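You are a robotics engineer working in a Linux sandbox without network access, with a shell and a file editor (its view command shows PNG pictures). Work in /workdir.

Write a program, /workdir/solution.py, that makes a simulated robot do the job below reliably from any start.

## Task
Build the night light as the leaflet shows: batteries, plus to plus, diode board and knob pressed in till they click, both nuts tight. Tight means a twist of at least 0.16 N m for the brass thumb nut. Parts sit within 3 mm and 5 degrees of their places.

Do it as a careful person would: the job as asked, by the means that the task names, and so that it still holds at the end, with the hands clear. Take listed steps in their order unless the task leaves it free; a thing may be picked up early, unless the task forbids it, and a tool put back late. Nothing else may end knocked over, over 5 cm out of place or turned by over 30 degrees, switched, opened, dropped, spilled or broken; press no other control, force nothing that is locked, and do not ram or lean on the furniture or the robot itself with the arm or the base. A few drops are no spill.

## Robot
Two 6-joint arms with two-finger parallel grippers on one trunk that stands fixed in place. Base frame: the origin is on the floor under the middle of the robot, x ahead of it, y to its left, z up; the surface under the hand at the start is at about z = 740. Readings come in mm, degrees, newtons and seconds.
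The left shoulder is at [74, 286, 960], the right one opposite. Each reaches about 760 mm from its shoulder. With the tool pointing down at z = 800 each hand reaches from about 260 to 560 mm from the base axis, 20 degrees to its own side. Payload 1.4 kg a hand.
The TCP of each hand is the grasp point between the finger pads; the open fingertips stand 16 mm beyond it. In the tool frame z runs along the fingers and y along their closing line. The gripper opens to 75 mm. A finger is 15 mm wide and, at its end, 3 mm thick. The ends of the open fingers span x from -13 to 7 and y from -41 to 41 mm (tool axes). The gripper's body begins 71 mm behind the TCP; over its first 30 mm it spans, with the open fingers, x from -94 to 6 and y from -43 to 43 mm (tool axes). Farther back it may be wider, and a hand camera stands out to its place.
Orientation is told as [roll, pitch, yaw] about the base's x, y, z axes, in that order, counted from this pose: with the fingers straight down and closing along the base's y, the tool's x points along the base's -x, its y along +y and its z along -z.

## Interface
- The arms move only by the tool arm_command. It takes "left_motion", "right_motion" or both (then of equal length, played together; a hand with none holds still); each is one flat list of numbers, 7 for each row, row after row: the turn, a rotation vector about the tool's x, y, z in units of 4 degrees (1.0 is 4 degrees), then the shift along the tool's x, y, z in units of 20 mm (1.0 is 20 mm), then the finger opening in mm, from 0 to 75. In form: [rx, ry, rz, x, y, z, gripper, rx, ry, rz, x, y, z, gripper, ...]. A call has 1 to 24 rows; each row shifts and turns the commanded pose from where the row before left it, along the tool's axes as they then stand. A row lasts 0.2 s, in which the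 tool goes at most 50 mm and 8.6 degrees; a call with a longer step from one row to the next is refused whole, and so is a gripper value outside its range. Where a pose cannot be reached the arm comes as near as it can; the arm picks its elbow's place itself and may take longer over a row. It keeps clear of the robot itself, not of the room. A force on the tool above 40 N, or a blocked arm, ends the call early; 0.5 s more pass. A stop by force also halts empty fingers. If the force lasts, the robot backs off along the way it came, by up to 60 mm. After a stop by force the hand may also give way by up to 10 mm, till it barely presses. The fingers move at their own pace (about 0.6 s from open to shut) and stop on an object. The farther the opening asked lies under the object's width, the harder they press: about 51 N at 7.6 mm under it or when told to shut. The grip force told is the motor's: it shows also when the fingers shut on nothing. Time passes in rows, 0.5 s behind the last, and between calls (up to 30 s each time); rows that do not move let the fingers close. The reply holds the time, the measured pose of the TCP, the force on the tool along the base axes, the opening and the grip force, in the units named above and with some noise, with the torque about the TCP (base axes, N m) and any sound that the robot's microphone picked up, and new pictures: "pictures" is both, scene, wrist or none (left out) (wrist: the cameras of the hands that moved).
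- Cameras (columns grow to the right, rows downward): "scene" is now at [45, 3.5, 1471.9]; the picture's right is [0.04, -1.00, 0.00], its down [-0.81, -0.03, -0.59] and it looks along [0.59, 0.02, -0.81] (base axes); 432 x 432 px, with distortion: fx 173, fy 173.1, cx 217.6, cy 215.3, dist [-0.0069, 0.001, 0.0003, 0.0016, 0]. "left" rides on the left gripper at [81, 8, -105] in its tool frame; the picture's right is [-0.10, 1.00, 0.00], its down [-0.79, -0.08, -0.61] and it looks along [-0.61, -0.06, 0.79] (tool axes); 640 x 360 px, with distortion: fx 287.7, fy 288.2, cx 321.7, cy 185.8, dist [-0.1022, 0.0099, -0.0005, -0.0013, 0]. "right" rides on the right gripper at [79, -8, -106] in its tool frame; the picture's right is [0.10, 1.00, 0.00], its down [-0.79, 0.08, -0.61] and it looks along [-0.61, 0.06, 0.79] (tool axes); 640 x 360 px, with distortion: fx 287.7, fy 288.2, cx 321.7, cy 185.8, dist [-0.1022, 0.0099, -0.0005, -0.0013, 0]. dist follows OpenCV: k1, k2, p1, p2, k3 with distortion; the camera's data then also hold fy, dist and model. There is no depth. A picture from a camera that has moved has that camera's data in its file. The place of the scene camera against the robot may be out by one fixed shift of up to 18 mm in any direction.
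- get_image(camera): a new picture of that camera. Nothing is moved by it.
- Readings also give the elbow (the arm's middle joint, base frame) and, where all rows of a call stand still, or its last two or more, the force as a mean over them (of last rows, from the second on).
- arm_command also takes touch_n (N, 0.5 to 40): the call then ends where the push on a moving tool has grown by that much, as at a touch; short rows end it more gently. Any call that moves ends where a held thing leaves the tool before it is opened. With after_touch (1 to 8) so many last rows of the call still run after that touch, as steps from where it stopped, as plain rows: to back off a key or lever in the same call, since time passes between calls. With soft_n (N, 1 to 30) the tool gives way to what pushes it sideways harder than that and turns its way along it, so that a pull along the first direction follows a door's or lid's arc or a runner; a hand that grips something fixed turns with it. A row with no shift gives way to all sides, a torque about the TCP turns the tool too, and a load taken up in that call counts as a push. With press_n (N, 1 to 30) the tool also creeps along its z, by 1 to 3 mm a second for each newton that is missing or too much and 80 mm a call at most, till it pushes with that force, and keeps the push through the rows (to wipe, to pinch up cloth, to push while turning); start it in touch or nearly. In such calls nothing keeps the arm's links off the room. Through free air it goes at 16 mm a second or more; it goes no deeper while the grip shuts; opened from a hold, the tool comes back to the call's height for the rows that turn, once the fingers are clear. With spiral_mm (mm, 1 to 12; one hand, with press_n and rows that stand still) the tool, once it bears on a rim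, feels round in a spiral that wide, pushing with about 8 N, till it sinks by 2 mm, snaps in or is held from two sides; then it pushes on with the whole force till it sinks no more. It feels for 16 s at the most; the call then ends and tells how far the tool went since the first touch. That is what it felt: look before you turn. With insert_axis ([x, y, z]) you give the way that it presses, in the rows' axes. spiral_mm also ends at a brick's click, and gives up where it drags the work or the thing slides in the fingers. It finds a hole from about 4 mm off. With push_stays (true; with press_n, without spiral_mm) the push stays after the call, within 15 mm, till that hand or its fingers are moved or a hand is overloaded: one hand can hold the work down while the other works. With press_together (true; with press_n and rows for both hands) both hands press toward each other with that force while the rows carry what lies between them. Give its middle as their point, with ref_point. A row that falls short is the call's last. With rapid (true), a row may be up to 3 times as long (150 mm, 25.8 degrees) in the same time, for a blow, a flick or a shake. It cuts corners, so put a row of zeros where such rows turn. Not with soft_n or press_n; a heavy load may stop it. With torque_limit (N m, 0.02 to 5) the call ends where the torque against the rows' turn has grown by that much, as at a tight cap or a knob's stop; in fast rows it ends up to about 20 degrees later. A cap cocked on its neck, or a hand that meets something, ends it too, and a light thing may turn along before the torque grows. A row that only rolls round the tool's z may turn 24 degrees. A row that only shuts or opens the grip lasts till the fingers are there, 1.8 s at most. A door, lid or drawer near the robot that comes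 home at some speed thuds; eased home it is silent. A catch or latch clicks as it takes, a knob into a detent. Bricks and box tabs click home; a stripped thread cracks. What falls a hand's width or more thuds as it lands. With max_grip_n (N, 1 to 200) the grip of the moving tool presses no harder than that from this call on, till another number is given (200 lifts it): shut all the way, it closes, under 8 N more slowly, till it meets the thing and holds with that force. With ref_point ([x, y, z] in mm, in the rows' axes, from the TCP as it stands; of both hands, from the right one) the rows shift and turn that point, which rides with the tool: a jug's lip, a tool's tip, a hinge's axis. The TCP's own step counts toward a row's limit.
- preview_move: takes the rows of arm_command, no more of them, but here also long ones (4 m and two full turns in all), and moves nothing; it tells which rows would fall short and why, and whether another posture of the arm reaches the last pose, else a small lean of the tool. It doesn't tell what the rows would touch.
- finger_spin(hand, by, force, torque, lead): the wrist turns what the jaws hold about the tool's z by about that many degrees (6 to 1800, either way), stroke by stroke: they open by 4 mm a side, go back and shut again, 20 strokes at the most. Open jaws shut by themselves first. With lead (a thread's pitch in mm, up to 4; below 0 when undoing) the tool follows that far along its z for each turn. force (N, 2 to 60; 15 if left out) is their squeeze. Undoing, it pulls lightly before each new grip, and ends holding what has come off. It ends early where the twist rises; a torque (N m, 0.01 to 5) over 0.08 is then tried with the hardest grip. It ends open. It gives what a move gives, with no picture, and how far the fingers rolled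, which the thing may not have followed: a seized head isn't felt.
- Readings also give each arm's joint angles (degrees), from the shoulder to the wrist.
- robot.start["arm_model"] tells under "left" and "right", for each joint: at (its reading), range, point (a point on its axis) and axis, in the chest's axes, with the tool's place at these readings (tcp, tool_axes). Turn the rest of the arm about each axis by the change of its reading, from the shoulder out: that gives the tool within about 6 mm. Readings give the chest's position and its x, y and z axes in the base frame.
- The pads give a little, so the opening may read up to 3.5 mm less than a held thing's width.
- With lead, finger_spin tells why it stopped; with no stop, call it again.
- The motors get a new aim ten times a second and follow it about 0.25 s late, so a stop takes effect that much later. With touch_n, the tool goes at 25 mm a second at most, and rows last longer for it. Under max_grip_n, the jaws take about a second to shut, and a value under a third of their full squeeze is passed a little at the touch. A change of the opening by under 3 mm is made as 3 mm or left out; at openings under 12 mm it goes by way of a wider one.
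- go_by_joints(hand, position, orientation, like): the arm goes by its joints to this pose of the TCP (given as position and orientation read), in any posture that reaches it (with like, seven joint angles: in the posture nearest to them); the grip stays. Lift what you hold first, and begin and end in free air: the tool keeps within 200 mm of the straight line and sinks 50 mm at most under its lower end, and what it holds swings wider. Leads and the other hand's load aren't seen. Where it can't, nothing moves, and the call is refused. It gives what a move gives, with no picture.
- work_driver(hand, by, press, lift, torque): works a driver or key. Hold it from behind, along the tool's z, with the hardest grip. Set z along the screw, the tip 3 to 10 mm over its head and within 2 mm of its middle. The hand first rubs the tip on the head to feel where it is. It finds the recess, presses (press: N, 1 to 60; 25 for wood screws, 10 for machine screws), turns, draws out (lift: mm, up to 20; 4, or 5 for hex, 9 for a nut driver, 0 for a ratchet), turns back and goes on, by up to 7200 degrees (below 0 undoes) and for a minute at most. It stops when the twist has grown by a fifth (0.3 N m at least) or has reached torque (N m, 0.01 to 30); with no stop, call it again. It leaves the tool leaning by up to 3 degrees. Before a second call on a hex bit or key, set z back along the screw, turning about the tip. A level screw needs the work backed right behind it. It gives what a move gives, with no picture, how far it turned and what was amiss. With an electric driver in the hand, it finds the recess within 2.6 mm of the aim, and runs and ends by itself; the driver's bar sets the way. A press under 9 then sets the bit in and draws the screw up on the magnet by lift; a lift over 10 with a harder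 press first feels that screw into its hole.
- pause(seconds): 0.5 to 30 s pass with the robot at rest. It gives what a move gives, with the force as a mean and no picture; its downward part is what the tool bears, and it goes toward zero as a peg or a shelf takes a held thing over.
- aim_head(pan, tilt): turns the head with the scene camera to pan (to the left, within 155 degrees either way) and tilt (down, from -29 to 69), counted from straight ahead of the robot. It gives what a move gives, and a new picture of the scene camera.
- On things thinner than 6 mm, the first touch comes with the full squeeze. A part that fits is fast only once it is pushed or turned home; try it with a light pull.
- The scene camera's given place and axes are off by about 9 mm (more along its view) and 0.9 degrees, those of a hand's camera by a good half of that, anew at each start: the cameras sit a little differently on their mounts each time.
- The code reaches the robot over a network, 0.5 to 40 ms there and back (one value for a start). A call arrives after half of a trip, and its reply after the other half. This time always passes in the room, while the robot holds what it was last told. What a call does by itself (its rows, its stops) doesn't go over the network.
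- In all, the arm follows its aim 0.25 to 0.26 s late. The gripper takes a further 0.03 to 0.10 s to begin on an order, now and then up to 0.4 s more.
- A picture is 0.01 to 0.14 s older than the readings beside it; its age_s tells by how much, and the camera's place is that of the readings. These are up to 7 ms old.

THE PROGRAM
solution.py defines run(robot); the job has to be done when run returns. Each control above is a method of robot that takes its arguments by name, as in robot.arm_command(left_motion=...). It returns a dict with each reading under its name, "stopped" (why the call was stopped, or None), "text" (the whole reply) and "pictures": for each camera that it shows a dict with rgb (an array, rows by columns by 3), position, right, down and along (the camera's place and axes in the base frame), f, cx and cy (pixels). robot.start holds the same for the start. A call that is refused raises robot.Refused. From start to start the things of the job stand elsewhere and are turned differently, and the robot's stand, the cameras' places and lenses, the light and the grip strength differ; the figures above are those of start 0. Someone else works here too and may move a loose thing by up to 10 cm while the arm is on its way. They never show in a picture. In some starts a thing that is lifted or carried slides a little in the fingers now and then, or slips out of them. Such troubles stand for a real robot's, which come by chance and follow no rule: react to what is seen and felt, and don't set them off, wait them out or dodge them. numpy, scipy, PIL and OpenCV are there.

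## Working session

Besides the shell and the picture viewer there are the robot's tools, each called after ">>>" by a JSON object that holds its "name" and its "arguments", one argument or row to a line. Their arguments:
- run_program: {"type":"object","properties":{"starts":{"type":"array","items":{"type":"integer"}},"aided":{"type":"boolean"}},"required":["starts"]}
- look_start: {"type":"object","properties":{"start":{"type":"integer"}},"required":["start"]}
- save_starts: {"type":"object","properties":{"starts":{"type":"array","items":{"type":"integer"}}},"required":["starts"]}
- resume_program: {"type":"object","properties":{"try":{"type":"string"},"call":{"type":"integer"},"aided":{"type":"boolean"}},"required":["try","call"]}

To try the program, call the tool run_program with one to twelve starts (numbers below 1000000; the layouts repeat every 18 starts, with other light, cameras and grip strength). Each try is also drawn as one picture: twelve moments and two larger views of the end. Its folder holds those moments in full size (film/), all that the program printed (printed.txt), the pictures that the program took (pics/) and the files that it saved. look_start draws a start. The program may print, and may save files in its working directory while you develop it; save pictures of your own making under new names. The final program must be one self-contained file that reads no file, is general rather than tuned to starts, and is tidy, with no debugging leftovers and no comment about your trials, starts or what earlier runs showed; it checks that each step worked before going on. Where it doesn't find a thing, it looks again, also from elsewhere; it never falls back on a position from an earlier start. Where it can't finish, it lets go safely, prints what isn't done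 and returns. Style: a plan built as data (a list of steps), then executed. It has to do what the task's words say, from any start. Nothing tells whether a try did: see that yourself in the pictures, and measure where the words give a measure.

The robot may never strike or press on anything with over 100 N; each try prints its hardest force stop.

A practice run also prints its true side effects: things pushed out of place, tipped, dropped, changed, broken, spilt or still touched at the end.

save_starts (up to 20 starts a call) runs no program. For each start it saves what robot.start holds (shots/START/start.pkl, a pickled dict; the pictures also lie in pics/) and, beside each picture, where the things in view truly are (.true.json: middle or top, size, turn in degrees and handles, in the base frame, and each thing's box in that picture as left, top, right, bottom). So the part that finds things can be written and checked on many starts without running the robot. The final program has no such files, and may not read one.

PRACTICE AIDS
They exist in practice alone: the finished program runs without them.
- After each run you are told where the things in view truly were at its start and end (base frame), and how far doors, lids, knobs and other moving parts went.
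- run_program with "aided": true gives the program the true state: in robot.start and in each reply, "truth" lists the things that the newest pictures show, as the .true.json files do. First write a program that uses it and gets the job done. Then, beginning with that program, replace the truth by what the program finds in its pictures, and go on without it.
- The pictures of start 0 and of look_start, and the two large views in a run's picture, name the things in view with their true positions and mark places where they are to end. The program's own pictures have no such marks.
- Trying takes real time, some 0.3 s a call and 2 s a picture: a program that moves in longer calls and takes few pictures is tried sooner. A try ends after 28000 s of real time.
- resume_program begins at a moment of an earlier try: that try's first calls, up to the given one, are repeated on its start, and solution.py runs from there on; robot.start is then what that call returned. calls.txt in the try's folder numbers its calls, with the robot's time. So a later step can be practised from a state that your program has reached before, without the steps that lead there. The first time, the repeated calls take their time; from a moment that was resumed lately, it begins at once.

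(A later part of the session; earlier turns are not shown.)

```bash
cd /workdir && cat src/m4*.py
```

```text
# ------------------------------------------------------------------ belief

class Belief:
    """Error-state Kalman filter. Its members own a slice of the state each."""

    SIZE = 200

    def __init__(self):
        self.P = np.zeros((self.SIZE, self.SIZE))
        self.members, self.used = [], 0

    def enrol(self, member, count):
        self.members.append(member)
        self.used += count
        return slice(self.used - count, self.used)

    def reset(self, slot, covariance):
        self.P[slot, :] = self.P[:, slot] = 0
        self.P[slot, slot] = covariance

    @contextlib.contextmanager
    def supposing(self):
        """Whatever is learnt within this context is forgotten after it."""
        saved = [(owner, {name: value.copy() if isinstance(value, np.ndarray) else value for name, value in vars(owner).items()})
                 for owner in (self, *self.members)]
        yield
        for owner, state in saved:
            vars(owner).update(state)

    def absorb(self, linearise, information, gradient):
        """Takes in a quadratic cost on a deviation; linearise() gives the deviation and its Jacobian."""
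        total = np.zeros(self.SIZE)
        for _ in range(3):
            deviation, A = linearise()
            gain = self.P @ A.T @ np.linalg.inv(np.eye(len(A)) + information @ A @ self.P @ A.T)
            step = -gain @ (gradient + information @ (deviation - A @ total)) - total
            total += step
            for member in self.members:
                member.correct(step[member.slot])
        self.P -= gain @ information @ A @ self.P
        self.P = (self.P + self.P.T) / 2


class Thing:
    """A thing whose pose is known relative to its holder: an arm, another thing or the room."""

    def __init__(self, belief, kind):
        self.belief, self.kind, self.name = belief, kind, kind.name
        self.holder, self.local, self.known = None, np.eye(4), False
        self.slot = belief.enrol(self, 6)

    @property
    def pose(self):
        return self.local if self.holder is None else self.holder.pose @ self.local

    @property
    def position(self):
        return self.pose[:3, 3]

    def correct(self, step):
        self.local = self.local @ from_twist(step)

    def twists(self):
        """How the state's errors move the thing in the room."""
        out = np.zeros((6, Belief.SIZE)) if self.holder is None else self.holder.twists()
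        out[:, self.slot] += adjoint(self.pose)
        return out

    def noise(self, sigma, frame):
        A = adjoint(inverse(self.pose) @ (pose(self.position) if frame is None else frame)) * sigma
        if self.kind.spins is not None:
            A[3 + self.kind.spins] = 0
        return A @ A.T

    def put(self, T, sigma, holder=None, frame=None):
        """Sets the pose, with errors sigma in the given frame (the room's axes by default)."""
        self.holder, self.known = holder, True
        self.local = T if holder is None else inverse(holder.pose) @ T
        self.belief.reset(self.slot, self.noise(sigma, frame))

    def forget(self):
        """Leaves the pose as a mere hint of where to look."""
        self.local, self.holder, self.known = self.pose, None, False

    def loosen(self, sigma, frame=None):
        self.belief.P[self.slot, self.slot] += self.noise(sigma, frame)


def camera_pose(picture):
    left, _, right = np.linalg.svd(np.array([picture[k] for k in ("right", "down", "along")]).T)
    T = pose(picture["position"])
    T[:3, :3] = left @ right
    return T


class ArmModel:
    """Where an arm's tool and camera truly are, given the motors' readings."""

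    OFFSET, SAG, MOUNT, LENS, SLACK, STANCE = (slice(a, b) for a, b in itertools.pairwise((0, 6, 10, 16, 19, 25, 31)))
    SIGMA = np.array([0.5, 0.25, 0.2, 2.7, 1.8, 2.7, 0.03, 0.06, 0.25, 0.3, 3, 3, 6, 0.5, 0.4, 0.4, 0.4, 1.5, 1.5])
    SLACK_SIGMA = np.array([0.13, 0.08, 0.1, 0.13, 0.13, 0.13])
    BACKLASH = np.array([0.17, 0.07, 0.05, 0.11, 0.12, 0.11])

    def __init__(self, belief, side, reply, picture):
        self.belief, self.side, self.sign = belief, side, 1 if side == "left" else -1
        self.slot, self.errors = belief.enrol(self, 31), np.zeros(31)
        self.errors[self.SAG] = 0.05, 0.1, 0.8, 0.5
        # However far the joints are off, the tool's place reads about right in the middle of the arm's range.
        self.middle = at(400, 300 * self.sign, 850)
        home = joints_for(self.sign, self.middle @ DOWN)
        tool, points, axes = chain(self.sign, home)
        self.errors[self.STANCE] = *(tool - chain(self.sign, home + self.bias(home))[0])[:3, 3], 0, -0.55, 0
        spread = np.eye(31)
        spread[self.STANCE][:3, self.OFFSET] = -RAD * np.cross(axes, tool[:3, 3] - points).T
        spread *= np.r_[self.SIGMA, self.SLACK_SIGMA, 1.5, 1.5, 1.5, 0.2, 0.3, 0]
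        belief.reset(self.slot, spread @ spread.T)
        self.mount = inverse(read_pose(reply, side)) @ camera_pose(picture)
        self.motors = read_motors(reply, side, self.sign)
        self.lag, self.opening = np.zeros(6), reply[side + "_opening"]

    def correct(self, step):
        self.errors += step

    def bias(self, motors):
        """True joint angles less the motors' angles, apart from the backlash."""
        out = self.errors[self.OFFSET] + self.errors[self.SLACK]
        out[1:5] += self.errors[self.SAG] * weight_torques(self.sign, motors)
        return out

    @property
    def stance(self):
        """How the whole arm is displaced."""
        return self.middle @ from_twist(self.errors[self.STANCE]) @ inverse(self.middle)

    def chain(self, joints):
        """The tool's pose and the joints' points and axes, for true joint angles."""
        (tool, points, axes), T = chain(self.sign, joints), self.stance
        return T @ tool, moved(T, points), axes @ T[:3, :3].T

    def joints_for(self, T):
        """True joint angles for tool poses."""
        return joints_for(self.sign, inverse(self.stance) @ T)

    @property
    def joints(self):
        return self.motors + self.bias(self.motors) - self.BACKLASH * self.lag

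    @property
    def pose(self):
        return self.chain(self.joints)[0]

    @property
    def eye(self):
        """The camera's pose in the tool's frame."""
        return self.mount @ from_twist(self.errors[self.MOUNT])

    @property
    def camera(self):
        return self.pose @ self.eye

    @property
    def lens(self):
        return self.errors[self.LENS]

    def twists(self):
        _, points, axes = self.chain(self.joints)
        screws = np.c_[RAD * np.cross(points, axes), axes].T
        out = np.zeros((6, Belief.SIZE))
        own = out[:, self.slot]
        own[:, self.OFFSET] = own[:, self.SLACK] = screws
        own[:, self.SAG] = screws[:, 1:5] * weight_torques(self.sign, self.motors)
        own[:, self.STANCE] = adjoint(self.middle)
        return out

    def camera_twists(self):
        """How the state's errors move the camera and change its lens."""
        out = np.r_[self.twists(), np.zeros((3, Belief.SIZE))]
        own = out[:, self.slot]
        own[:6, self.MOUNT] = adjoint(self.camera)
        own[6:, self.LENS] = np.eye(3)
        return out

    def strain(self, degrees):
        """Allows for the arm having been bent by a load."""
        index = np.arange(Belief.SIZE)[self.slot][self.SLACK]
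        self.belief.P[index, index] += degrees ** 2

    def take_reading(self, reply, command=None):
        """Follows the motors; the play in a joint is partly drawn anew when it moves."""
        motors = read_motors(reply, self.side, self.sign)
        travel = abs(motors - self.motors)
        self.lag = np.clip(self.lag + np.where(travel > 0.08, motors - self.motors, 0) / 0.2, -1, 1)
        if command is not None:
            self.lag = np.where(travel > 1, np.clip((command - motors) * 2, -1, 1), self.lag)
        keep = np.exp(-travel.max() / 25) * np.where(travel > 0.08, 0.9, 0.99)
        index = np.arange(Belief.SIZE)[self.slot][self.SLACK]
        self.errors[self.SLACK] *= keep
        P = self.belief.P
        P[index, :] *= keep[:, None]
        P[:, index] *= keep
        P[index, index] += (1 - keep ** 2) * self.SLACK_SIGMA ** 2
        self.motors, self.opening = motors, reply[self.side + "_opening"]


# ------------------------------------------------------------------ vision

def sample(image, pixels, how=cv2.INTER_LINEAR):
    pixels = np.asarray(pixels, np.float32)
    flat = pixels.reshape(-1, pixels.shape[-2], 2)
    return cv2.remap(image, flat, None, how).reshape(pixels.shape[:-1] + image.shape[2:])


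def hidden(points, eye, T, solids, margin=-0.4):
    """Which points lie behind boxes, given in the frame T, as seen from the eye."""
    back = inverse(T)
    start = moved(back, points)[:, None]
    ray = moved(back, eye) - start
    ray = np.where(abs(ray) < 1e-9, 1e-9, ray)
    a, b = (solids[:, 0] - margin - start) / ray, (solids[:, 1] + margin - start) / ray
    enter, leave = np.minimum(a, b).max(2), np.maximum(a, b).min(2)
    return ((enter < leave) & (leave > 0.02) & (enter < 1)).any(1)


class Fingers:
    """An arm's fingers, as a thing of exactly known pose."""

    name = "fingers"

    def __init__(self, arm):
        edges = finger_edges(arm.opening)
        self.kind = Kind("fingers", [lambda eye: edges], [box((0, 0), (0, 0), (0, 0))])
        self.pose_of, self.twists = (lambda: arm.pose), arm.twists

    @property
    def pose(self):
        return self.pose_of()


class View:
    """One picture. It is valid until its camera moves."""

    def __init__(self, source, picture, things):
        self.source, self.picture, self.things = source, picture, things
        self.rgb = picture["rgb"]
        self.smooth = cv2.GaussianBlur(self.rgb.astype(np.float32), (0, 0), 0.8)
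        self.slopes = [cv2.Sobel(self.smooth, cv2.CV_32F, dx, 1 - dx, scale=1 / 8) for dx in (1, 0)]
        self.draw_mask()

    def draw_mask(self):
        """Marks the pixels that show the room rather than the gripper."""
        self.free = np.ones(self.rgb.shape[:2], np.uint8)
        if isinstance(self.source, ArmModel):
            body = np.array([(x, y, -56) for x in (-98, 7) for y in (-50, 0, 50)] + [(7, -50, -70), (7, 50, -70)])
            for corners in [body] + [c for way in (1, -1) for c in finger_corners(self.source.opening, way)]:
                pixels = self.project(moved(inverse(self.source.eye), corners))
                cv2.fillConvexPoly(self.free, cv2.convexHull(pixels.round().astype(np.int32)), 0)
            self.free[-60:] = 0
            self.free = cv2.erode(self.free, np.ones((9, 9)))

    def project(self, points, lens_change=0):
        """Pixels of points in the camera's frame."""
        zoom, right, down = self.source.lens + lens_change
        p = self.picture
        k1, k2, p1, p2, k3 = p["dist"]
        depth = np.maximum(points[..., 2], 0.45 * np.hypot(points[..., 0], points[..., 1]) + 1)
        x, y = points[..., 0] / depth, points[..., 1] / depth
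        r = x * x + y * y
        bend = 1 + r * (k1 + r * (k2 + r * k3))
        return np.stack([p["f"] * (1 + zoom / 100) * (x * bend + 2 * p1 * x * y + p2 * (r + 2 * x * x)) + p["cx"] + right,
                         p["fy"] * (1 + zoom / 100) * (y * bend + 2 * p2 * x * y + p1 * (r + 2 * y * y)) + p["cy"] + down], -1)

    def pixels(self, points):
        return self.project(moved(inverse(self.source.camera), points))

    def shows(self, pixels, margin=4):
        return ((pixels > margin) & (pixels < np.array(self.free.shape[::-1]) - 1 - margin)).all(-1)

    def open_to(self, points, but=None):
        """Which points of the room are in plain sight."""
        pixels = self.pixels(points)
        good = self.shows(pixels)
        good[good] = self.free[tuple(pixels[good].round().astype(int).T[::-1])] > 0
        eye = self.source.camera[:3, 3]
        for other in self.things:
            if other.known and other is not but and good.any():
                margin = 1.3 if other.holder is self.source else -0.4
                good[good] = ~hidden(points[good], eye, other.pose, other.kind.solids, margin)
        return good

    def visible_edges(self, thing, relative):
        eye = inverse(relative)[:3, 3]
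        edges = thing.kind.edges(eye)
        if not isinstance(thing, Fingers):
            edges = edges[self.open_to(moved(self.source.camera @ relative, edges[:, :3]), but=thing)]
            if thing.kind.boxy:
                edges = edges[~hidden(edges[:, :3], eye, np.eye(4), thing.kind.solids)]
        return edges

    def prominence(self, thing):
        """How much of a thing shows, and from how near."""
        relative = inverse(self.source.camera) @ thing.pose
        return len(self.visible_edges(thing, relative)) / np.linalg.norm(relative[:3, 3])

    def outline(self, edges, relative, lens_change):
        """Pixels of edge samples and their outward normals in the picture."""
        here, ahead, outside = (self.project(moved(relative, edges[:, :3] + 0.05 * step), lens_change)
                                for step in (0, edges[:, 3:6], edges[:, 6:9]))
        normals = unit((ahead - here)[:, ::-1] * (1, -1))
        return here, normals * np.where((normals * (outside - here)).sum(1) < 0, -1, 1)[:, None]

    def contrast(self, pixels, normals, colours, how=cv2.INTER_LINEAR):
        """How steeply the colours fall off along the normals."""
        return -sum((sample(slope, pixels, how) * colours).sum(-1) * normals[..., k] for k, slope in enumerate(self.slopes))

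    def slide(self, pixels, normals, colours, reach, swing):
        """Shifts and turns an outline in the picture to where it meets the most contrast."""
        pick = slice(None, None, 1 + len(pixels) // 120)
        centre = pixels.mean(0)
        radius = np.linalg.norm(pixels - centre, axis=1).max()
        steps = np.arange(-int(reach / 2), int(reach / 2) + 1) * 2.0
        shifts = np.stack(np.meshgrid(steps, steps), -1).reshape(-1, 1, 2)
        best, count = (-np.inf, pixels), min(6, int(swing * RAD * radius / 3))
        for angle in np.arange(-count, count + 1) * swing / max(count, 1):
            placed = (pixels - centre) @ rz(angle)[:2, :2].T + centre
            score = np.clip(self.contrast(placed[pick] + shifts, normals[pick], colours[pick]), -3, 7).mean(1)
            score -= 0.3 * ((shifts ** 2).sum((1, 2)) / reach ** 2 + (angle / swing) ** 2)
            if score.max() > best[0]:
                best = score.max(), placed + shifts[score.argmax()]
        return best[1]

    def snap(self, pixels, normals, colours, reach):
        """The nearest strong edge along each normal, and its strength."""
        offsets = np.arange(-reach - 0.5, reach + 0.6, 0.5)
        slope = self.contrast(pixels[:, None] + normals[:, None] * offsets[:, None],
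                              normals[:, None], colours[:, None], cv2.INTER_CUBIC)
        before, mid, after = slope[:, :-2], slope[:, 1:-1], slope[:, 2:]
        peaks = np.where((mid >= before) & (mid > after), mid, 0) * np.exp(-0.5 * (offsets[1:-1] / reach) ** 2)
        k = np.arange(len(pixels)), peaks.argmax(1)
        offset = offsets[1:-1][k[1]] + 0.25 * (before[k] - after[k]) / np.minimum(before[k] - 2 * mid[k] + after[k], -1e-6)
        return pixels + normals * np.clip(offset, -reach - 1, reach + 1)[:, None], peaks[k]

    def relation(self, thing):
        """The thing's pose in the camera, and how the state's errors change it and the lens."""
        A = self.source.camera_twists()
        A[:6] = adjoint(inverse(thing.pose)) @ (thing.twists() - A[:6])
        return inverse(self.source.camera) @ thing.pose, A

    def fit(self, thing):
        """Fits a thing's edges near where it is believed to be; None if too little of it shows."""
        start, A = self.relation(thing)
        prior = 2 * A @ self.source.belief.P @ A.T
        edges = self.visible_edges(thing, start)
        if len(edges) < 14:
            return None

        def distances(change, points, targets, normals):
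            def across(c):
                return ((self.project(moved(start @ from_twist(c), points), c[6:]) - targets) * normals).sum(1)
            errors = across(change)
            return errors, np.array([(across(change + 1e-3 * e) - errors) / 1e-3 for e in np.eye(9)]).T

        change = np.zeros(9)
        pixels, normals = self.outline(edges, start, 0)
        J = distances(change, edges[:, :3], pixels, normals)[1]
        spread = 2.2 * np.sqrt(((J @ prior) * J).sum(1).max())
        reaches = [r for r in (7, 4.5) if r < spread] + [3, 2]
        if spread > 6:
            reaches.insert(0, None)
        for reach in reaches:
            relative = start @ from_twist(change)
            edges = self.visible_edges(thing, relative)
            if len(edges) < 14:
                return None
            pixels, normals = self.outline(edges, relative, change[6:])
            if reach is None:
                swing = min(12.0, 2 * np.sqrt(np.diag(prior)[3:6].max())) + 0.1
                targets, trust = self.slide(pixels, normals, edges[:, 9:], min(spread, 50), swing), np.ones(len(edges))
            else:
                targets, strength = self.snap(pixels, normals, edges[:, 9:], reach)
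                trust = np.where(strength > 1.5, np.minimum(strength / 6, 1), 0)
            scale, bloat = 0.15 * (reach or 40) + 0.1, 0.0
            for _ in range(3):
                errors, J = distances(change, edges[:, :3], targets, normals)
                weights = trust / (1 + ((errors - bloat) / scale) ** 2) / (0.3 ** 2 * max(1, len(edges) / 40))
                # Blur moves all edges in or out by a common amount, which is left open.
                common = weights / (weights.sum() + 0.35 ** -2)
                weighted = J * weights[:, None] - np.outer(weights, common @ J)
                information, gradient = J.T @ weighted, errors @ weighted
                step = -prior @ np.linalg.solve(np.eye(9) + information @ prior, gradient - information @ change) - change
                change, gradient, errors = change + step, gradient + information @ step, errors + J @ step
                bloat = common @ errors
        matched = (trust > 0) & (abs(errors - bloat) < 0.8)
        # The model's size and squareness are only so good, which matters for small things.
        blur = 0.4 / np.linalg.norm(edges[:, :3] - edges[:, :3].mean(0), axis=1).max()
        depth = np.r_[inverse(relative)[:3, 3] * blur, np.zeros(6)]
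        flaws = np.outer(depth, depth) + np.diag(np.r_[[0.08] * 3, [0.3 * blur / RAD] * 3, 0, 0, 0] ** 2)
        soften = np.linalg.inv(np.eye(9) + information @ flaws)
        return Fit(start @ from_twist(change), self.source.lens + change[6:], soften @ information, soften @ gradient,
                   matched.mean(), matched.sum(), np.sqrt(max(-change @ gradient, 0)))

    def track(self, thing, slip=None, frame=None, least=0.55, only_slips=False):
        """Corrects the belief by this picture. True if the thing is there, False if not, None if out of sight.

        Where that explains the picture better, the thing is taken to have slipped, by about slip in the frame.
        """
        belief, best = self.source.belief, None
        before, seen = belief.P.copy(), None
        for scale in (0,) if slip is None else (0, 0.25, 1):
            if scale:
                thing.loosen(np.multiply(slip, scale), frame)
            found = self.fit(thing)
            if found:
                seen = False
                if found.surprise < 5 and (not best or found.beats(best[0])):
                    best = found, scale, belief.P.copy()
            belief.P[:] = before
            if best and best[0].share > 0.94:
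                break
        note(f"    [{CALLS[0]}] {thing.name} {bool(best and best[0].share >= least) or seen}", best and f"{best[0].share:.2f}/{best[0].count}/{best[0].surprise:.1f} slip {best[1]}", "" if best or not found else f"{found.share:.2f}/{found.count}/{found.surprise:.1f}")  # dbg
        if not best or best[0].share < least:
            return seen
        if best[1] or not only_slips:
            belief.P[:] = best[2]
            self.accept(thing, best[0])
        return True

    def accept(self, thing, found):
        def linearise():
            relative, A = self.relation(thing)
            return np.r_[to_twist(inverse(found.relative) @ relative), self.source.lens - found.lens], A
        self.source.belief.absorb(linearise, found.information, found.gradient)


class Fit:
    """The outcome of fitting an edge model: the pose in the camera and the cost around it."""

    def __init__(self, relative, lens, information, gradient, share, count, surprise):
        self.relative, self.lens, self.information, self.gradient = relative, lens, information, gradient
        self.share, self.count, self.surprise = share, count, surprise

    def beats(self, other):
        """Whether it matches clearly more edges than another fit, and leaves clearly fewer unmatched."""
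        return self.count > 1.04 * other.count + 3 and 1 - self.share < 0.75 * (1 - other.share)
```

```bash
cd /workdir && cat src/m5*.py src/m6*.py
```

```text
# -------------------------------------------------------------------- arms

class Arm(ArmModel):
    """Drives one arm in joint space, making up for its calibration errors and its friction."""

    def __init__(self, robot, belief, side):
        super().__init__(belief, side, robot.start, robot.start["pictures"][side])
        self.robot, self.reply = robot, robot.start
        self.command, self.grip, self.load, self.taken = self.motors.copy(), 75.0, None, None
        self.droop = np.array([0.0, -0.3, 0.25, -0.2, 0.0, 0.0])
        self.friction = np.array([0.35, 1.3, 0.9, 1.1, 1.15, 0.95])
        self.kick = np.array([self.friction * 1.5] * 2)
        self.heard, self.parked, self.grasp, self.way_out = "", False, None, UP

    def anchor(self):
        """Sets the robot's commanded pose anew, since it creeps off the sum of the rows. For free air only."""
        with contextlib.suppress(self.robot.Refused):
            self.reply = self.robot.go_by_joints(hand=self.side, like=list(self.reply[self.side + "_joint angles"]),
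                                                 **pose_reading(chain(self.sign, self.command)[0]))
            self.take_reading(self.reply)

    def motors_for(self, joints):
        return joints - self.bias(joints - self.errors[self.OFFSET])

    def room(self, T, sink=10.0, elbow=0.0):
        """Degrees left to a joint limit, the stand or a least elbow angle, at tool poses of any leading shape."""
        motors = self.joints_for(T) - self.bias(self.motors)
        return np.fmin(joint_room(motors), np.fmin(stand_gap(self.sign, motors, sink) / 2, motors[..., 2] - elbow))

    def play(self, commands, grip=None, picture=False, **options):
        """Sends joint commands as rows; one row each, unless the step is too long for one."""
        self.grip = self.grip if grip is None else float(np.clip(grip, 0, 75))
        rows, last, longest = [], self.command, 3 if options.get("rapid") else 1
        for command in np.clip(commands, JOINT_LOW - (5, 8, 12, 1.7, 5, 1.7), JOINT_HIGH + (5, 4, 5, 1.7, 5, 1.7)):
            for count in itertools.count(1):
                poses = chain(self.sign, np.linspace(last, command, count + 1))[0]
                steps = np.array([to_twist(inverse(a) @ b) for a, b in zip(poses, poses[1:])])
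                if (np.linalg.norm(steps.reshape(-1, 2, 3), axis=2) < np.array([48, 8.4]) * longest).all():
                    break
            rows += [[*(step[3:] / 4), *(step[:3] / 20), self.grip] for step in steps]
            last = command
        for first in range(0, len(rows), 24):
            motion = [float(v) for row in rows[first:first + 24] for v in row]
            shot = "wrist" if picture and first + 24 >= len(rows) else "none"
            self.reply = self.robot.arm_command(**{self.side + "_motion": motion}, pictures=shot, **options)
            self.heard += self.reply["text"]
            if self.reply["stopped"] or "out of reach" in self.reply["text"]:
                self.take_reading(self.reply)
                self.command = self.motors.copy()
                raise Trouble(f"the {self.side} arm has stopped short: {self.reply['stopped'] or 'out of reach'}")
        self.command = last
        self.take_reading(self.reply, self.command - self.droop)

    def follow(self, path, extra=0, learn=True, **options):
        """Follows true joint angles, leading each joint by its friction. Extra is added to the commands."""
        targets = np.array([self.motors_for(q) for q in path])
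        commands, last, way = [], self.motors - self.BACKLASH * self.lag, np.zeros(6)
        run = np.zeros(6)
        for target in targets:
            step = target - last
            moving = abs(step) > 0.06
            run = np.where(moving, np.where(step * way > 0, run, 0) + abs(step), run)
            way, last = np.where(moving, np.sign(step), way), np.where(moving, target, last)
            held = np.where(way == 0, self.motors, target + self.BACKLASH * way)
            commands.append(held + self.droop + self.friction * way)
        if self.load and self.load.kind in STAGES:
            extra = np.array([self.bearing(q, self.chain(q)[0][:3, 3], (0, 0, BASE_WEIGHT)) for q in path])
        commands = np.array(commands) + extra
        self.play([*commands, commands[-1]], **options)
        if learn:
            miss = np.where(run > 0.4, np.clip(held - self.motors, -0.8, 0.8), 0)
            self.droop += 0.5 * miss
            self.friction += 0.15 * miss * way

    def reaching(self, T):
        """True joint angles for tool poses that have to be within reach."""
        joints = self.joints_for(T)
        if joint_room(joints - self.bias(self.motors)).min() < -1.5:
            raise Trouble(f"the {self.side} arm does not reach that far")
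        return joints

    def straight(self, goal, step=10.0):
        """True joint angles along a straight line of the tool."""
        start = self.pose
        twist = to_twist(inverse(start) @ goal)
        count = int(max(np.linalg.norm(twist[:3]), np.linalg.norm(twist[3:]) * 4) / step) + 1
        return self.reaching(np.array([start @ from_twist(twist * (k + 1) / count) for k in range(count)]))

    def glide(self, goal, step=10.0, **options):
        self.follow(self.straight(goal, step), **options)

    def back_out(self):
        """Draws the hand out of whatever it is in."""
        goals = [shifted(self.pose, self.way_out * distance) for distance in (50, 30, 15)]
        goals, self.way_out = [goal for goal in goals if self.room(goal) > 0], UP
        if self.pose[2, 3] < TABLE_Z + 170:
            self.follow(self.straight(goals[0], 7) if goals else [self.joints - (0, 3, 0, 0, 0, 0)], learn=False)

    def resting(self):
        """The command under which the joints stay where they are without any strain."""
        return self.motors + self.droop

    def nudge(self, change, **options):
        """Moves joints by fractions of a degree with one short pulse, and learns how hard that has to be."""
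        way = np.sign(change) * (abs(change) > 0.035)
        size, index = np.minimum(abs(change), 0.6), ((way > 0).astype(int), np.arange(6))
        rest, before = self.resting(), self.motors
        self.play([rest + way * (self.kick[index] + 1.8 * size), rest], rapid=True, **options)
        self.kick[index] += abs(way) * 1.3 * np.clip(size - way * (self.motors - before), -0.3, 0.25)
        self.kick = np.clip(self.kick, 0.7 * self.friction, 2.6 * self.friction)

    def correction(self, points, targets, joints):
        """The change of some joints that takes points of the tool to targets, and the miss that would be left."""
        _, origins, axes = self.chain(self.joints)
        J = RAD * np.cross(axes, points[:, None] - origins).transpose(0, 2, 1) * np.isin(np.arange(6), joints)
        rise = float(1 in joints)
        A = np.r_[J[:, :2].reshape(-1, 6), rise * J[:, 2].mean(0)[None]]
        wanted = np.r_[(targets - points)[:, :2].ravel(), rise * (targets - points)[:, 2].mean()]
        change = np.linalg.solve(A.T @ A + np.diag([1e-3, 1e-3, 1e-3, 0.02, 0.02, 0.05]), A.T @ wanted)
        return change, np.linalg.norm(J[:, :2, 3:] @ change[3:], axis=1).max()

    def set_grip(self, opening, **options):
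        self.play([self.command] * 2, grip=opening, **options)

    def shut(self, force):
        """Shuts the fingers with at most so much force, and waits for them."""
        self.play([self.resting()] * 2, grip=0, max_grip_n=force)
        for _ in range(4):
            before = self.opening
            self.set_grip(0)
            if abs(before - self.opening) < 0.5 and self.reply[self.side + "_grip_force"] > min(force / 2, 20):
                break

    def holds(self):
        """Whether the shut fingers stand as far apart as the last grasp should leave them."""
        return abs(self.opening - self.grasp.width + 1) < min(3 + abs(self.grasp.lean) / 5, self.opening + 1)

    def bearing(self, joints, point, force):
        """What to add to the joint commands for the tool to press with a force at a point."""
        _, origins, axes = self.chain(joints)
        return (axes * np.cross(point - origins, force)).sum(1) / 1000 / STIFFNESS


# ---------------------------------------------------------------- planning

TIP = np.array([1.5, 0.0, 16.3])
RELAY_COST = 7.0
# How far the pane board is drawn when a pane stands beyond the reach of an upright hand.
DRAW = np.array([-40.0, 0.0, 0.0])
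STEADY_ELBOW = 33.0
# How far each finger may stand off a part on the way in, and what a narrow gap costs.
GAPS = np.array([(8, 0), (5, 1), (3.2, 3)])


def wall_kind(front, corners):
    """The space in which the leaflet may stand: behind a front line, except round the corners of things."""
    steps = [(corners[abs(corners[:, 1] - y) < 130, 0].max(initial=front), (y - 50, y + 50)) for y in range(-700, 701, 100)]
    return Kind("leaflet", [], [box((x + back, 1100), ys, (0, top)) for x, ys in steps for back, top in ((25, 60), (60, 400))])


def hand_spheres(opening):
    """Centres and radii of spheres that cover the hand, in the tool's frame."""
    spheres = []
    for z, back, thick in ((14.8, -3, 3), (9, -8, 4.2), (1, -15, 5.5), (-10, -25, 7.5), (-22, -36, 11), (-36, -50, 17)):
        radius = thick / 2
        for x in np.linspace(7 - radius, back + radius * 0.4, int((7 - back) / (thick + 1)) + 2):
            spheres += [(x, way * (opening / 2 + radius), z, radius) for way in (1, -1)]
    wide = max(50, opening / 2 + 28) - 17
    spheres += [(x, y, -66, 19) for x in (-82, -58, -34, -10) for y in np.linspace(-wide, wide, 5)]
    spheres += [(x, y, z, 8) for x in (-90, -1) for y in np.linspace(-42, 42, 7) for z in (-58, -76)]
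    spheres += [(-44, 0, z, 32) for z in (-100, -130)] + [(-44, 0, -180, 52), (80, 0, -107, 28), (30, 0, -118, 14)]
    return np.array(spheres)


def load_spheres(solids, in_tool, pitch=12):
    """Spheres that cover the boxes of a held part, in the tool's frame."""
    spheres = []
    for low, high in solids:
        radius = min(high - low) / 2
        ticks = [np.linspace(a + radius, b - radius, int((b - a - 2 * radius) / pitch + 0.99) + 1) for a, b in zip(low, high)]
        spheres += [(*moved(in_tool, p), radius) for p in itertools.product(*ticks)]
    return np.array(spheres)


def clearance(tools, spheres, things, table=True):
    """For each tool pose, the least gap between the spheres and the things or the table."""
    tools = np.reshape(tools, (-1, 4, 4))
    centres = spheres[:, :3] @ tools[:, :3, :3].transpose(0, 2, 1) + tools[:, None, :3, 3]
    gaps = centres[..., 2] - TABLE_Z if table else np.full(centres.shape[:2], 99.0)
    for thing in things:
        if thing.known:
            local = moved(inverse(thing.pose), centres)
            solids = thing.kind.solids
            near = np.maximum(thing.kind.low - local, local - thing.kind.high).max(-1) < spheres[:, 3] + 30
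            outside = np.maximum(solids[:, 0] - local[near][:, None], local[near][:, None] - solids[:, 1])
            gap = np.linalg.norm(np.maximum(outside, 0), axis=-1) + np.minimum(outside.max(-1), 0)
            gaps[near] = np.minimum(gaps[near], gap.min(-1, initial=99))
    return np.minimum((gaps - spheres[:, 3]).min(1), 30)


def between(start, goal, step=1.0):
    """Joint angles from one posture to another, about 30 mm or 7 degrees times step apart."""
    count = int((abs(goal - start) / (3.5, 4, 5, 6, 7, 7.5)).max() / step) + 1
    return np.linspace(start, goal, count + 1)[1:]


def raised(sign, joints, height, back=0):
    """A posture with the tool so much higher and farther back; it is drawn back more and tipped outward if need be."""
    tool = chain(sign, joints)[0]
    outward = unit((tool[:3, 3] - shoulder(sign)) * (1, 1, 0))
    for effort in range(12):
        T = shifted(tool, (0, 0, height) - outward * (back + 8 * effort))
        T[:3, :3] = pose(turn=np.cross(outward, (0, 0, 2.5 * effort)))[:3, :3] @ T[:3, :3]
        q = joints_for(sign, T)
        if joint_room(q) > 4:
            return q
    return joints


def lifts(sign, joints):
    """Postures over a posture, each with about its distance: raised, drawn back, or swung up about the shoulder."""
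    ways = ((30, 0), (70, 0), (120, 0), (180, 0), (120, 70), (160, 130))
    swung = [(9 * angle, joints - (0, angle, 0, 0, 0, 0)) for angle in (7, 13, 20)]
    return ([(0, joints)] + [(sum(way), raised(sign, joints, *way)) for way in ways]
            + [(height, q) for height, q in swung if q[1] > JOINT_LOW[1]])


def route(arm, goal, things):
    """A path of true joint angles to the goal that keeps the hand and its load clear."""
    spheres = hand_spheres(max(arm.opening, arm.grip))
    if arm.load:
        spheres = np.r_[spheres, load_spheres(arm.load.kind.solids, arm.load.local)]
        things = [thing for thing in things if arm.load not in (thing, thing.holder)]
    start = arm.joints
    ends = arm.chain(np.array([start, goal]))[0]
    end_gaps = clearance(ends, spheres, things)

    def spare(a, b):
        """By how much a leg exceeds the gap wanted, which grows with the distance from both ends."""
        path = between(a, b, 0.5)
        tools = arm.chain(path)[0]
        wanted = np.minimum(end_gaps - 2 + 0.2 * np.linalg.norm(tools[:, None, :3, 3] - ends[:, :3, 3], axis=2), 25).min(1)
        gaps, stand = clearance(tools, spheres, things), stand_gap(arm.sign, path - arm.bias(arm.motors), 8)
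        return min((gaps - wanted).min(), 7 * (gaps - np.minimum(wanted, 0)).min(), 5 * stand.min())
    ups, downs = ([(height, q, spare(end, q)) for height, q in lifts(arm.sign, end)] for end in (start, goal))
    best, corners = -15, None
    for (_, a, leaving), (_, b, arriving) in sorted(itertools.product(ups, downs), key=lambda pair: pair[0][0] + pair[1][0]):
        if best < min(leaving, arriving, 0) and (least := min(leaving, arriving, spare(a, b))) > best:
            best, corners = least, [start, a, b, goal]
    if not corners:
        raise Trouble(f"there is no free way for the {arm.side} arm")
    legs = [(a, b) for a, b in itertools.pairwise(corners) if abs(a - b).max() > 0.01] or [(start, goal)]
    return np.concatenate([between(a, b, 0.8 if arm.load else 1.0) for a, b in legs])


class Grasp:
    """A pose of the tool in a part's frame, with the part's width between the pads.

    The part is drawn out upward, or along the fingers if slanted. Only exact grasps serve to seat it.
    """

    def __init__(self, tip, yaw, tilt, width, cost=0.0, lean=0.0, exact=True, slanted=False):
        lifted = np.add(tip, (0, 0, 5.4 * abs(np.sin(tilt * RAD))))
        self.square = at(*lifted, yaw) @ DOWN @ ry(tilt) @ pose(-TIP)
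        self.tool = at(*lifted, yaw) @ rx(lean) @ DOWN @ ry(tilt) @ pose(-TIP)
        self.away = -self.tool[:3, 2] if slanted else UP
        self.width, self.exact, self.lean = width, exact, lean
        self.cost = cost + abs(tilt) / 12 + (tilt / 30) ** 2 + abs(lean) / 2

    def bearing(self, point):
        """The angle from the fingers' direction at which the hand's camera sees a point of the part."""
        x, _, z = moved(inverse(self.tool), point) - (80, 0, -105)
        return np.arctan2(-x, z) / RAD


@functools.cache
def grasps_for(kind, fine=False):
    """The ways in which a kind of part may be taken; for round parts in tight corners there are finer steps."""
    sides, tilts = (0, 180), (0, -10, 10, -20, 20, -30, 30, -40, 40)
    if kind in STAGES:
        return [Grasp((x, 0, SLATE_TOP + 1), yaw, tilt, 58, abs(x) / 10) for x in (0, -15, 15) for yaw in sides for tilt in tilts]
    if kind in LAYERS:
        grasps = [Grasp((x, 0, 2), yaw, tilt, 58, abs(x) / 40)
                  for x in (0, -40, 40, -55, 55, -70, 70, -85, 85, -100, 100) for yaw in sides for tilt in tilts]
        for grasp in grasps:
            bearing = min((grasp.bearing((x, 0, LAYER)) for x in (-POST_X, POST_X)), key=lambda angle: abs(angle - 28))
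            grasp.exact = 9 < bearing < 51 and abs(grasp.tool[0, 3]) < 95
            grasp.cost += 2.5 * (bearing > 35)
            if kind is TOP:
                # The plate hides the base, but for the end that the camera sees beyond it.
                grasp.cost += 0.4 * max(11 - min(grasp.bearing((x, 0, -45)) for x in (-125, 125)), 0)
        grasps += [Grasp((x, 0, 2), yaw, tilt, 58, 2 + abs(x) / 20, lean, exact=False)
                   for x in (0, -50, 50) for yaw in sides for tilt in tilts[:5] for lean in (-9, 9)]
        if kind is not TOP:
            grasps += [Grasp((x, y, 2), yaw, tilt, 25, 4 + abs(y) / 10, exact=False, slanted=True)
                       for x in (-104.5, 104.5) for y in (0, -12, 12) for yaw in (-90, 90) for tilt in tilts + (-50, 50)]
        return grasps
    if kind is DIODE:
        return [Grasp((x, 0, 4), yaw, tilt, 42, abs(x) / 10, exact=abs(x) < 20)
                for x in (0, -12, 12, -35, 35) for yaw in sides for tilt in tilts]
    if kind is BATTERY:
        return ([Grasp((x, 0, -3.5), yaw, tilt, 14, abs(x) / 20, exact=abs(x) < 18)
                 for x in (0, -13, 13, -20, 20) for yaw in sides for tilt in tilts]
                + [Grasp((0, 0, -4), yaw, tilt, 50, 1, exact=False) for yaw in (-90, 90) for tilt in tilts])
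    if kind in (NUT, KNOB):
        height, width, steepest = (4, 23.5, 0) if kind is NUT else (2.5, 20, 20)
        ways = (range(0, 360, 6), range(-42, 43, 3), (0, -9, 9, -18, 18)) if fine else (range(0, 360, 15), tilts, (0,))
        return [Grasp((0, 0, height + abs(lean) / 4), yaw, tilt, width, 0, lean, abs(tilt) <= steepest and not lean, abs(tilt) > 15)
                for yaw, tilt, lean in itertools.product(*ways)]
    grasps = [Grasp((x, 0, 0.72 * kind.high[2] - 3), yaw, tilt, 4, abs(x) / 10) for x in (0, -8, 8) for yaw in sides for tilt in tilts]
    for grasp in grasps:
        grasp.cost += 0.5 * max(10 - min(grasp.bearing((x, 0, 18)) for x in (-46, 46)), 0)
    return grasps + [Grasp((0, 0, kind.high[2] - 15), yaw, tilt, 4, lean=lean, exact=False)
                     for yaw in sides for tilt in tilts[:5] for lean in (-5, 5, -9, 9, -13, 13, -18, 18)]


def approach(grasps, distance, placing=False):
    """For each grasp, the tool's pose in the part's frame at a distance along its way in."""
    tools = np.array([grasp.square if placing else grasp.tool for grasp in grasps])
    return shifted(tools, distance * np.array([grasp.away for grasp in grasps]))


def reach_costs(arm, poses, grasps, placing, lift=28):
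    """For each pose of a part and each grasp, the cost of being near the arm's limits; infinite beyond them."""
    low, high = (np.reshape(poses, (-1, 1, 4, 4)) @ approach(grasps, distance, placing) for distance in (0, lift))
    room = np.minimum(arm.room(low, 50, STEADY_ELBOW) if placing else arm.room(low), arm.room(high))
    return np.where(room > 3, 0.3 * np.maximum(14 - room, 0), np.inf)


def nut_tool(place, yaws, height=0.0):
    """Tool poses that hold a nut at a height over its place, for places and yaws of any leading shape."""
    return place @ hinge((0, 0, height + 4.5), 2, np.asarray(yaws, float)) @ DOWN @ pose(-TIP)


def sweeps(arm, places, things=()):
    """For each place of a nut, the yaw from which the arm can turn it on, and by how many degrees."""
    yaws = np.arange(0, 360, 10)
    tools = nut_tool(places[:, None], yaws)
    free = arm.room(tools, 25, STEADY_ELBOW - 3) > 8
    if things:
        free &= clearance(tools, hand_spheres(44), things).reshape(free.shape) > 3
    run, runs = np.zeros(len(places)), []
    for column in np.tile(free, 2).T:
        run = (run + 1) * column
        runs.append(run)
    return np.argmax(runs, 0) * 10.0, np.clip(np.max(runs, 0) - 1, 0, 22) * 10


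def crowding(part_pose, grasps, placing, gap, things):
    """For each grasp, the cost of the open hand being near things on its way in; infinite if it hits them."""
    tools = part_pose @ np.stack([approach(grasps, distance, placing) for distance in (2.5, 14, 28)], 1)
    openings, spare = np.minimum([grasp.width + 2 * gap for grasp in grasps], 75), np.zeros(len(grasps))
    for opening in set(openings):
        spare[openings == opening] = clearance(tools[openings == opening], hand_spheres(opening), things).reshape(-1, 3).min(1)
    return np.where(spare < -3, np.inf, np.maximum(3 - spare, 0) + 6 * np.maximum(0.5 - spare, 0))


class Move:
    """One carry: who takes a part how, how wide the fingers open for it, and where it goes."""

    def __init__(self, arm, grasp, gap, goal, cost, final=True):
        self.arm, self.grasp, self.gap, self.goal, self.cost, self.final = arm, grasp, gap, goal, cost, final

    def likeness(self, grasp):
        """A cost for taking the part in much the same way again."""
        return 4.0 * np.exp(-(to_twist(inverse(self.grasp.tool) @ grasp.tool) ** 2).sum() / 25 ** 2)


class Planner:
    """Finds the carry that takes a part to one of its goals, or to a spot from which it can get there."""

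    def __init__(self, arms, part, things, failures=()):
        self.arms, self.part = arms, part
        self.others = [thing for thing in things if thing is not part]
        self.around, self.failures = things if part.kind in STAGES else self.others, failures
        self.rate(grasps_for(part.kind))
        if part.kind.spins == 2 and self.taking.min() > 6:
            self.rate(grasps_for(part.kind, fine=True))
            self.rate(grasps_for(part.kind) + [self.grasps[g] for g in self.taking.min(0).argsort()[:40]])

    def rate(self, grasps):
        """Works out the costs by arm and grasp of taking the part, and how wide the fingers open for each grasp."""
        part, self.grasps = self.part, grasps
        self.own, self.gaps = np.array([grasp.cost for grasp in grasps]), np.zeros(len(grasps))
        self.taking = np.array([reach_costs(arm, part.pose, grasps, False)[0] for arm in self.arms]) + self.own
        usable = np.flatnonzero(np.isfinite(self.taking).any(0))
        for chunk in np.array_split(usable, len(usable) // 500 + 1) if len(usable) else []:
            costs = [crowding(part.pose, [grasps[g] for g in chunk], False, gap, self.around) + extra for gap, extra in GAPS]
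            self.taking[:, chunk] += np.min(costs, 0)
            self.gaps[chunk] = GAPS[np.argmin(costs, 0), 0]
        for failure in self.failures:
            self.taking[self.arms.index(failure.arm), usable] += [failure.likeness(grasps[g]) for g in usable]

    def reach(self, poses, lift=28, exact=False):
        """Costs by arm, pose and grasp of holding the part there."""
        usable = np.flatnonzero([grasp.exact or not exact for grasp in self.grasps])
        costs = np.full((len(self.arms), len(poses), len(self.grasps)), np.inf)
        for arm, table in zip(self.arms, costs):
            table[:, usable] = reach_costs(arm, poses, [self.grasps[g] for g in usable], True, lift)
        return costs

    def estimate(self, goals, lift=28):
        """For each goal, roughly the cost of getting the part there, be it in one carry or in two."""
        costs = self.reach(goals, lift, True) + self.turning(goals)
        later = min(self.taking.min(), 30)
        if self.part.kind in PANES:
            later = np.array([reach_costs(arm, shifted(self.part.pose, DRAW), self.grasps, False)[0] for arm in self.arms])
        return (costs + np.minimum(self.taking, self.own + RELAY_COST + later)[:, None]).min((0, 2))

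    def turning(self, goals):
        """Costs by arm and goal of the strokes that a nut needs there."""
        if self.part.kind is not NUT:
            return 0
        spans = np.array([sweeps(arm, goals)[1] for arm in self.arms])[..., None]
        return np.where(spans >= 90, 1200 / np.maximum(spans, 1) - 5, np.inf)

    def placing(self, goals, lift):
        """Costs by arm, goal and grasp, with the clearance at the goals."""
        costs = self.reach(goals, lift, True) + self.turning(goals)
        for n, goal in enumerate(goals):
            usable = np.flatnonzero(np.isfinite(costs[:, n]).any(0))
            if len(usable):
                costs[:, n, usable] += crowding(goal, [self.grasps[g] for g in usable], True, 2, self.others)
        return costs

    def move(self, costs, goals, final):
        a, n, g = np.unravel_index(costs.argmin(), costs.shape)
        return Move(self.arms[a], self.grasps[g], self.gaps[g], goals[n], costs[a, n, g], final)

    def plan(self, goals, lift, spots):
        """Spots is called for the poses in which the part could be laid down on the way."""
        placing = self.placing(goals, lift)
        best = self.move(self.taking[:, None] + placing, goals, True)
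        if self.part.kind in PANES:
            if not np.isfinite(best.cost):
                best = self.move(self.taking[:, None], shifted(self.part.pose, DRAW)[None], False)
        elif best.cost > RELAY_COST:
            spots = spots()
            reach = self.reach(spots)
            first = self.taking[:, None] + reach
            second = (reach + self.own + placing.min(1)[:, None]).min((0, 2))
            detour = np.linalg.norm(spots[:, :3, 3] - (self.part.position + goals[0][:3, 3]) / 2, axis=1) / 200
            totals = first.min((0, 2)) + second + detour + RELAY_COST
            for n in totals.argsort()[:200]:
                if not totals[n] < best.cost:
                    break
                move = self.move(first[:, n:n + 1], spots[n:n + 1], False)
                if crowding(spots[n], [move.grasp], True, 5, self.others)[0] < 1:
                    best, best.cost = move, totals[n]
        if not np.isfinite(best.cost):
            raise Trouble(f"no arm can take the {self.part.name} to its place")
        return best
```

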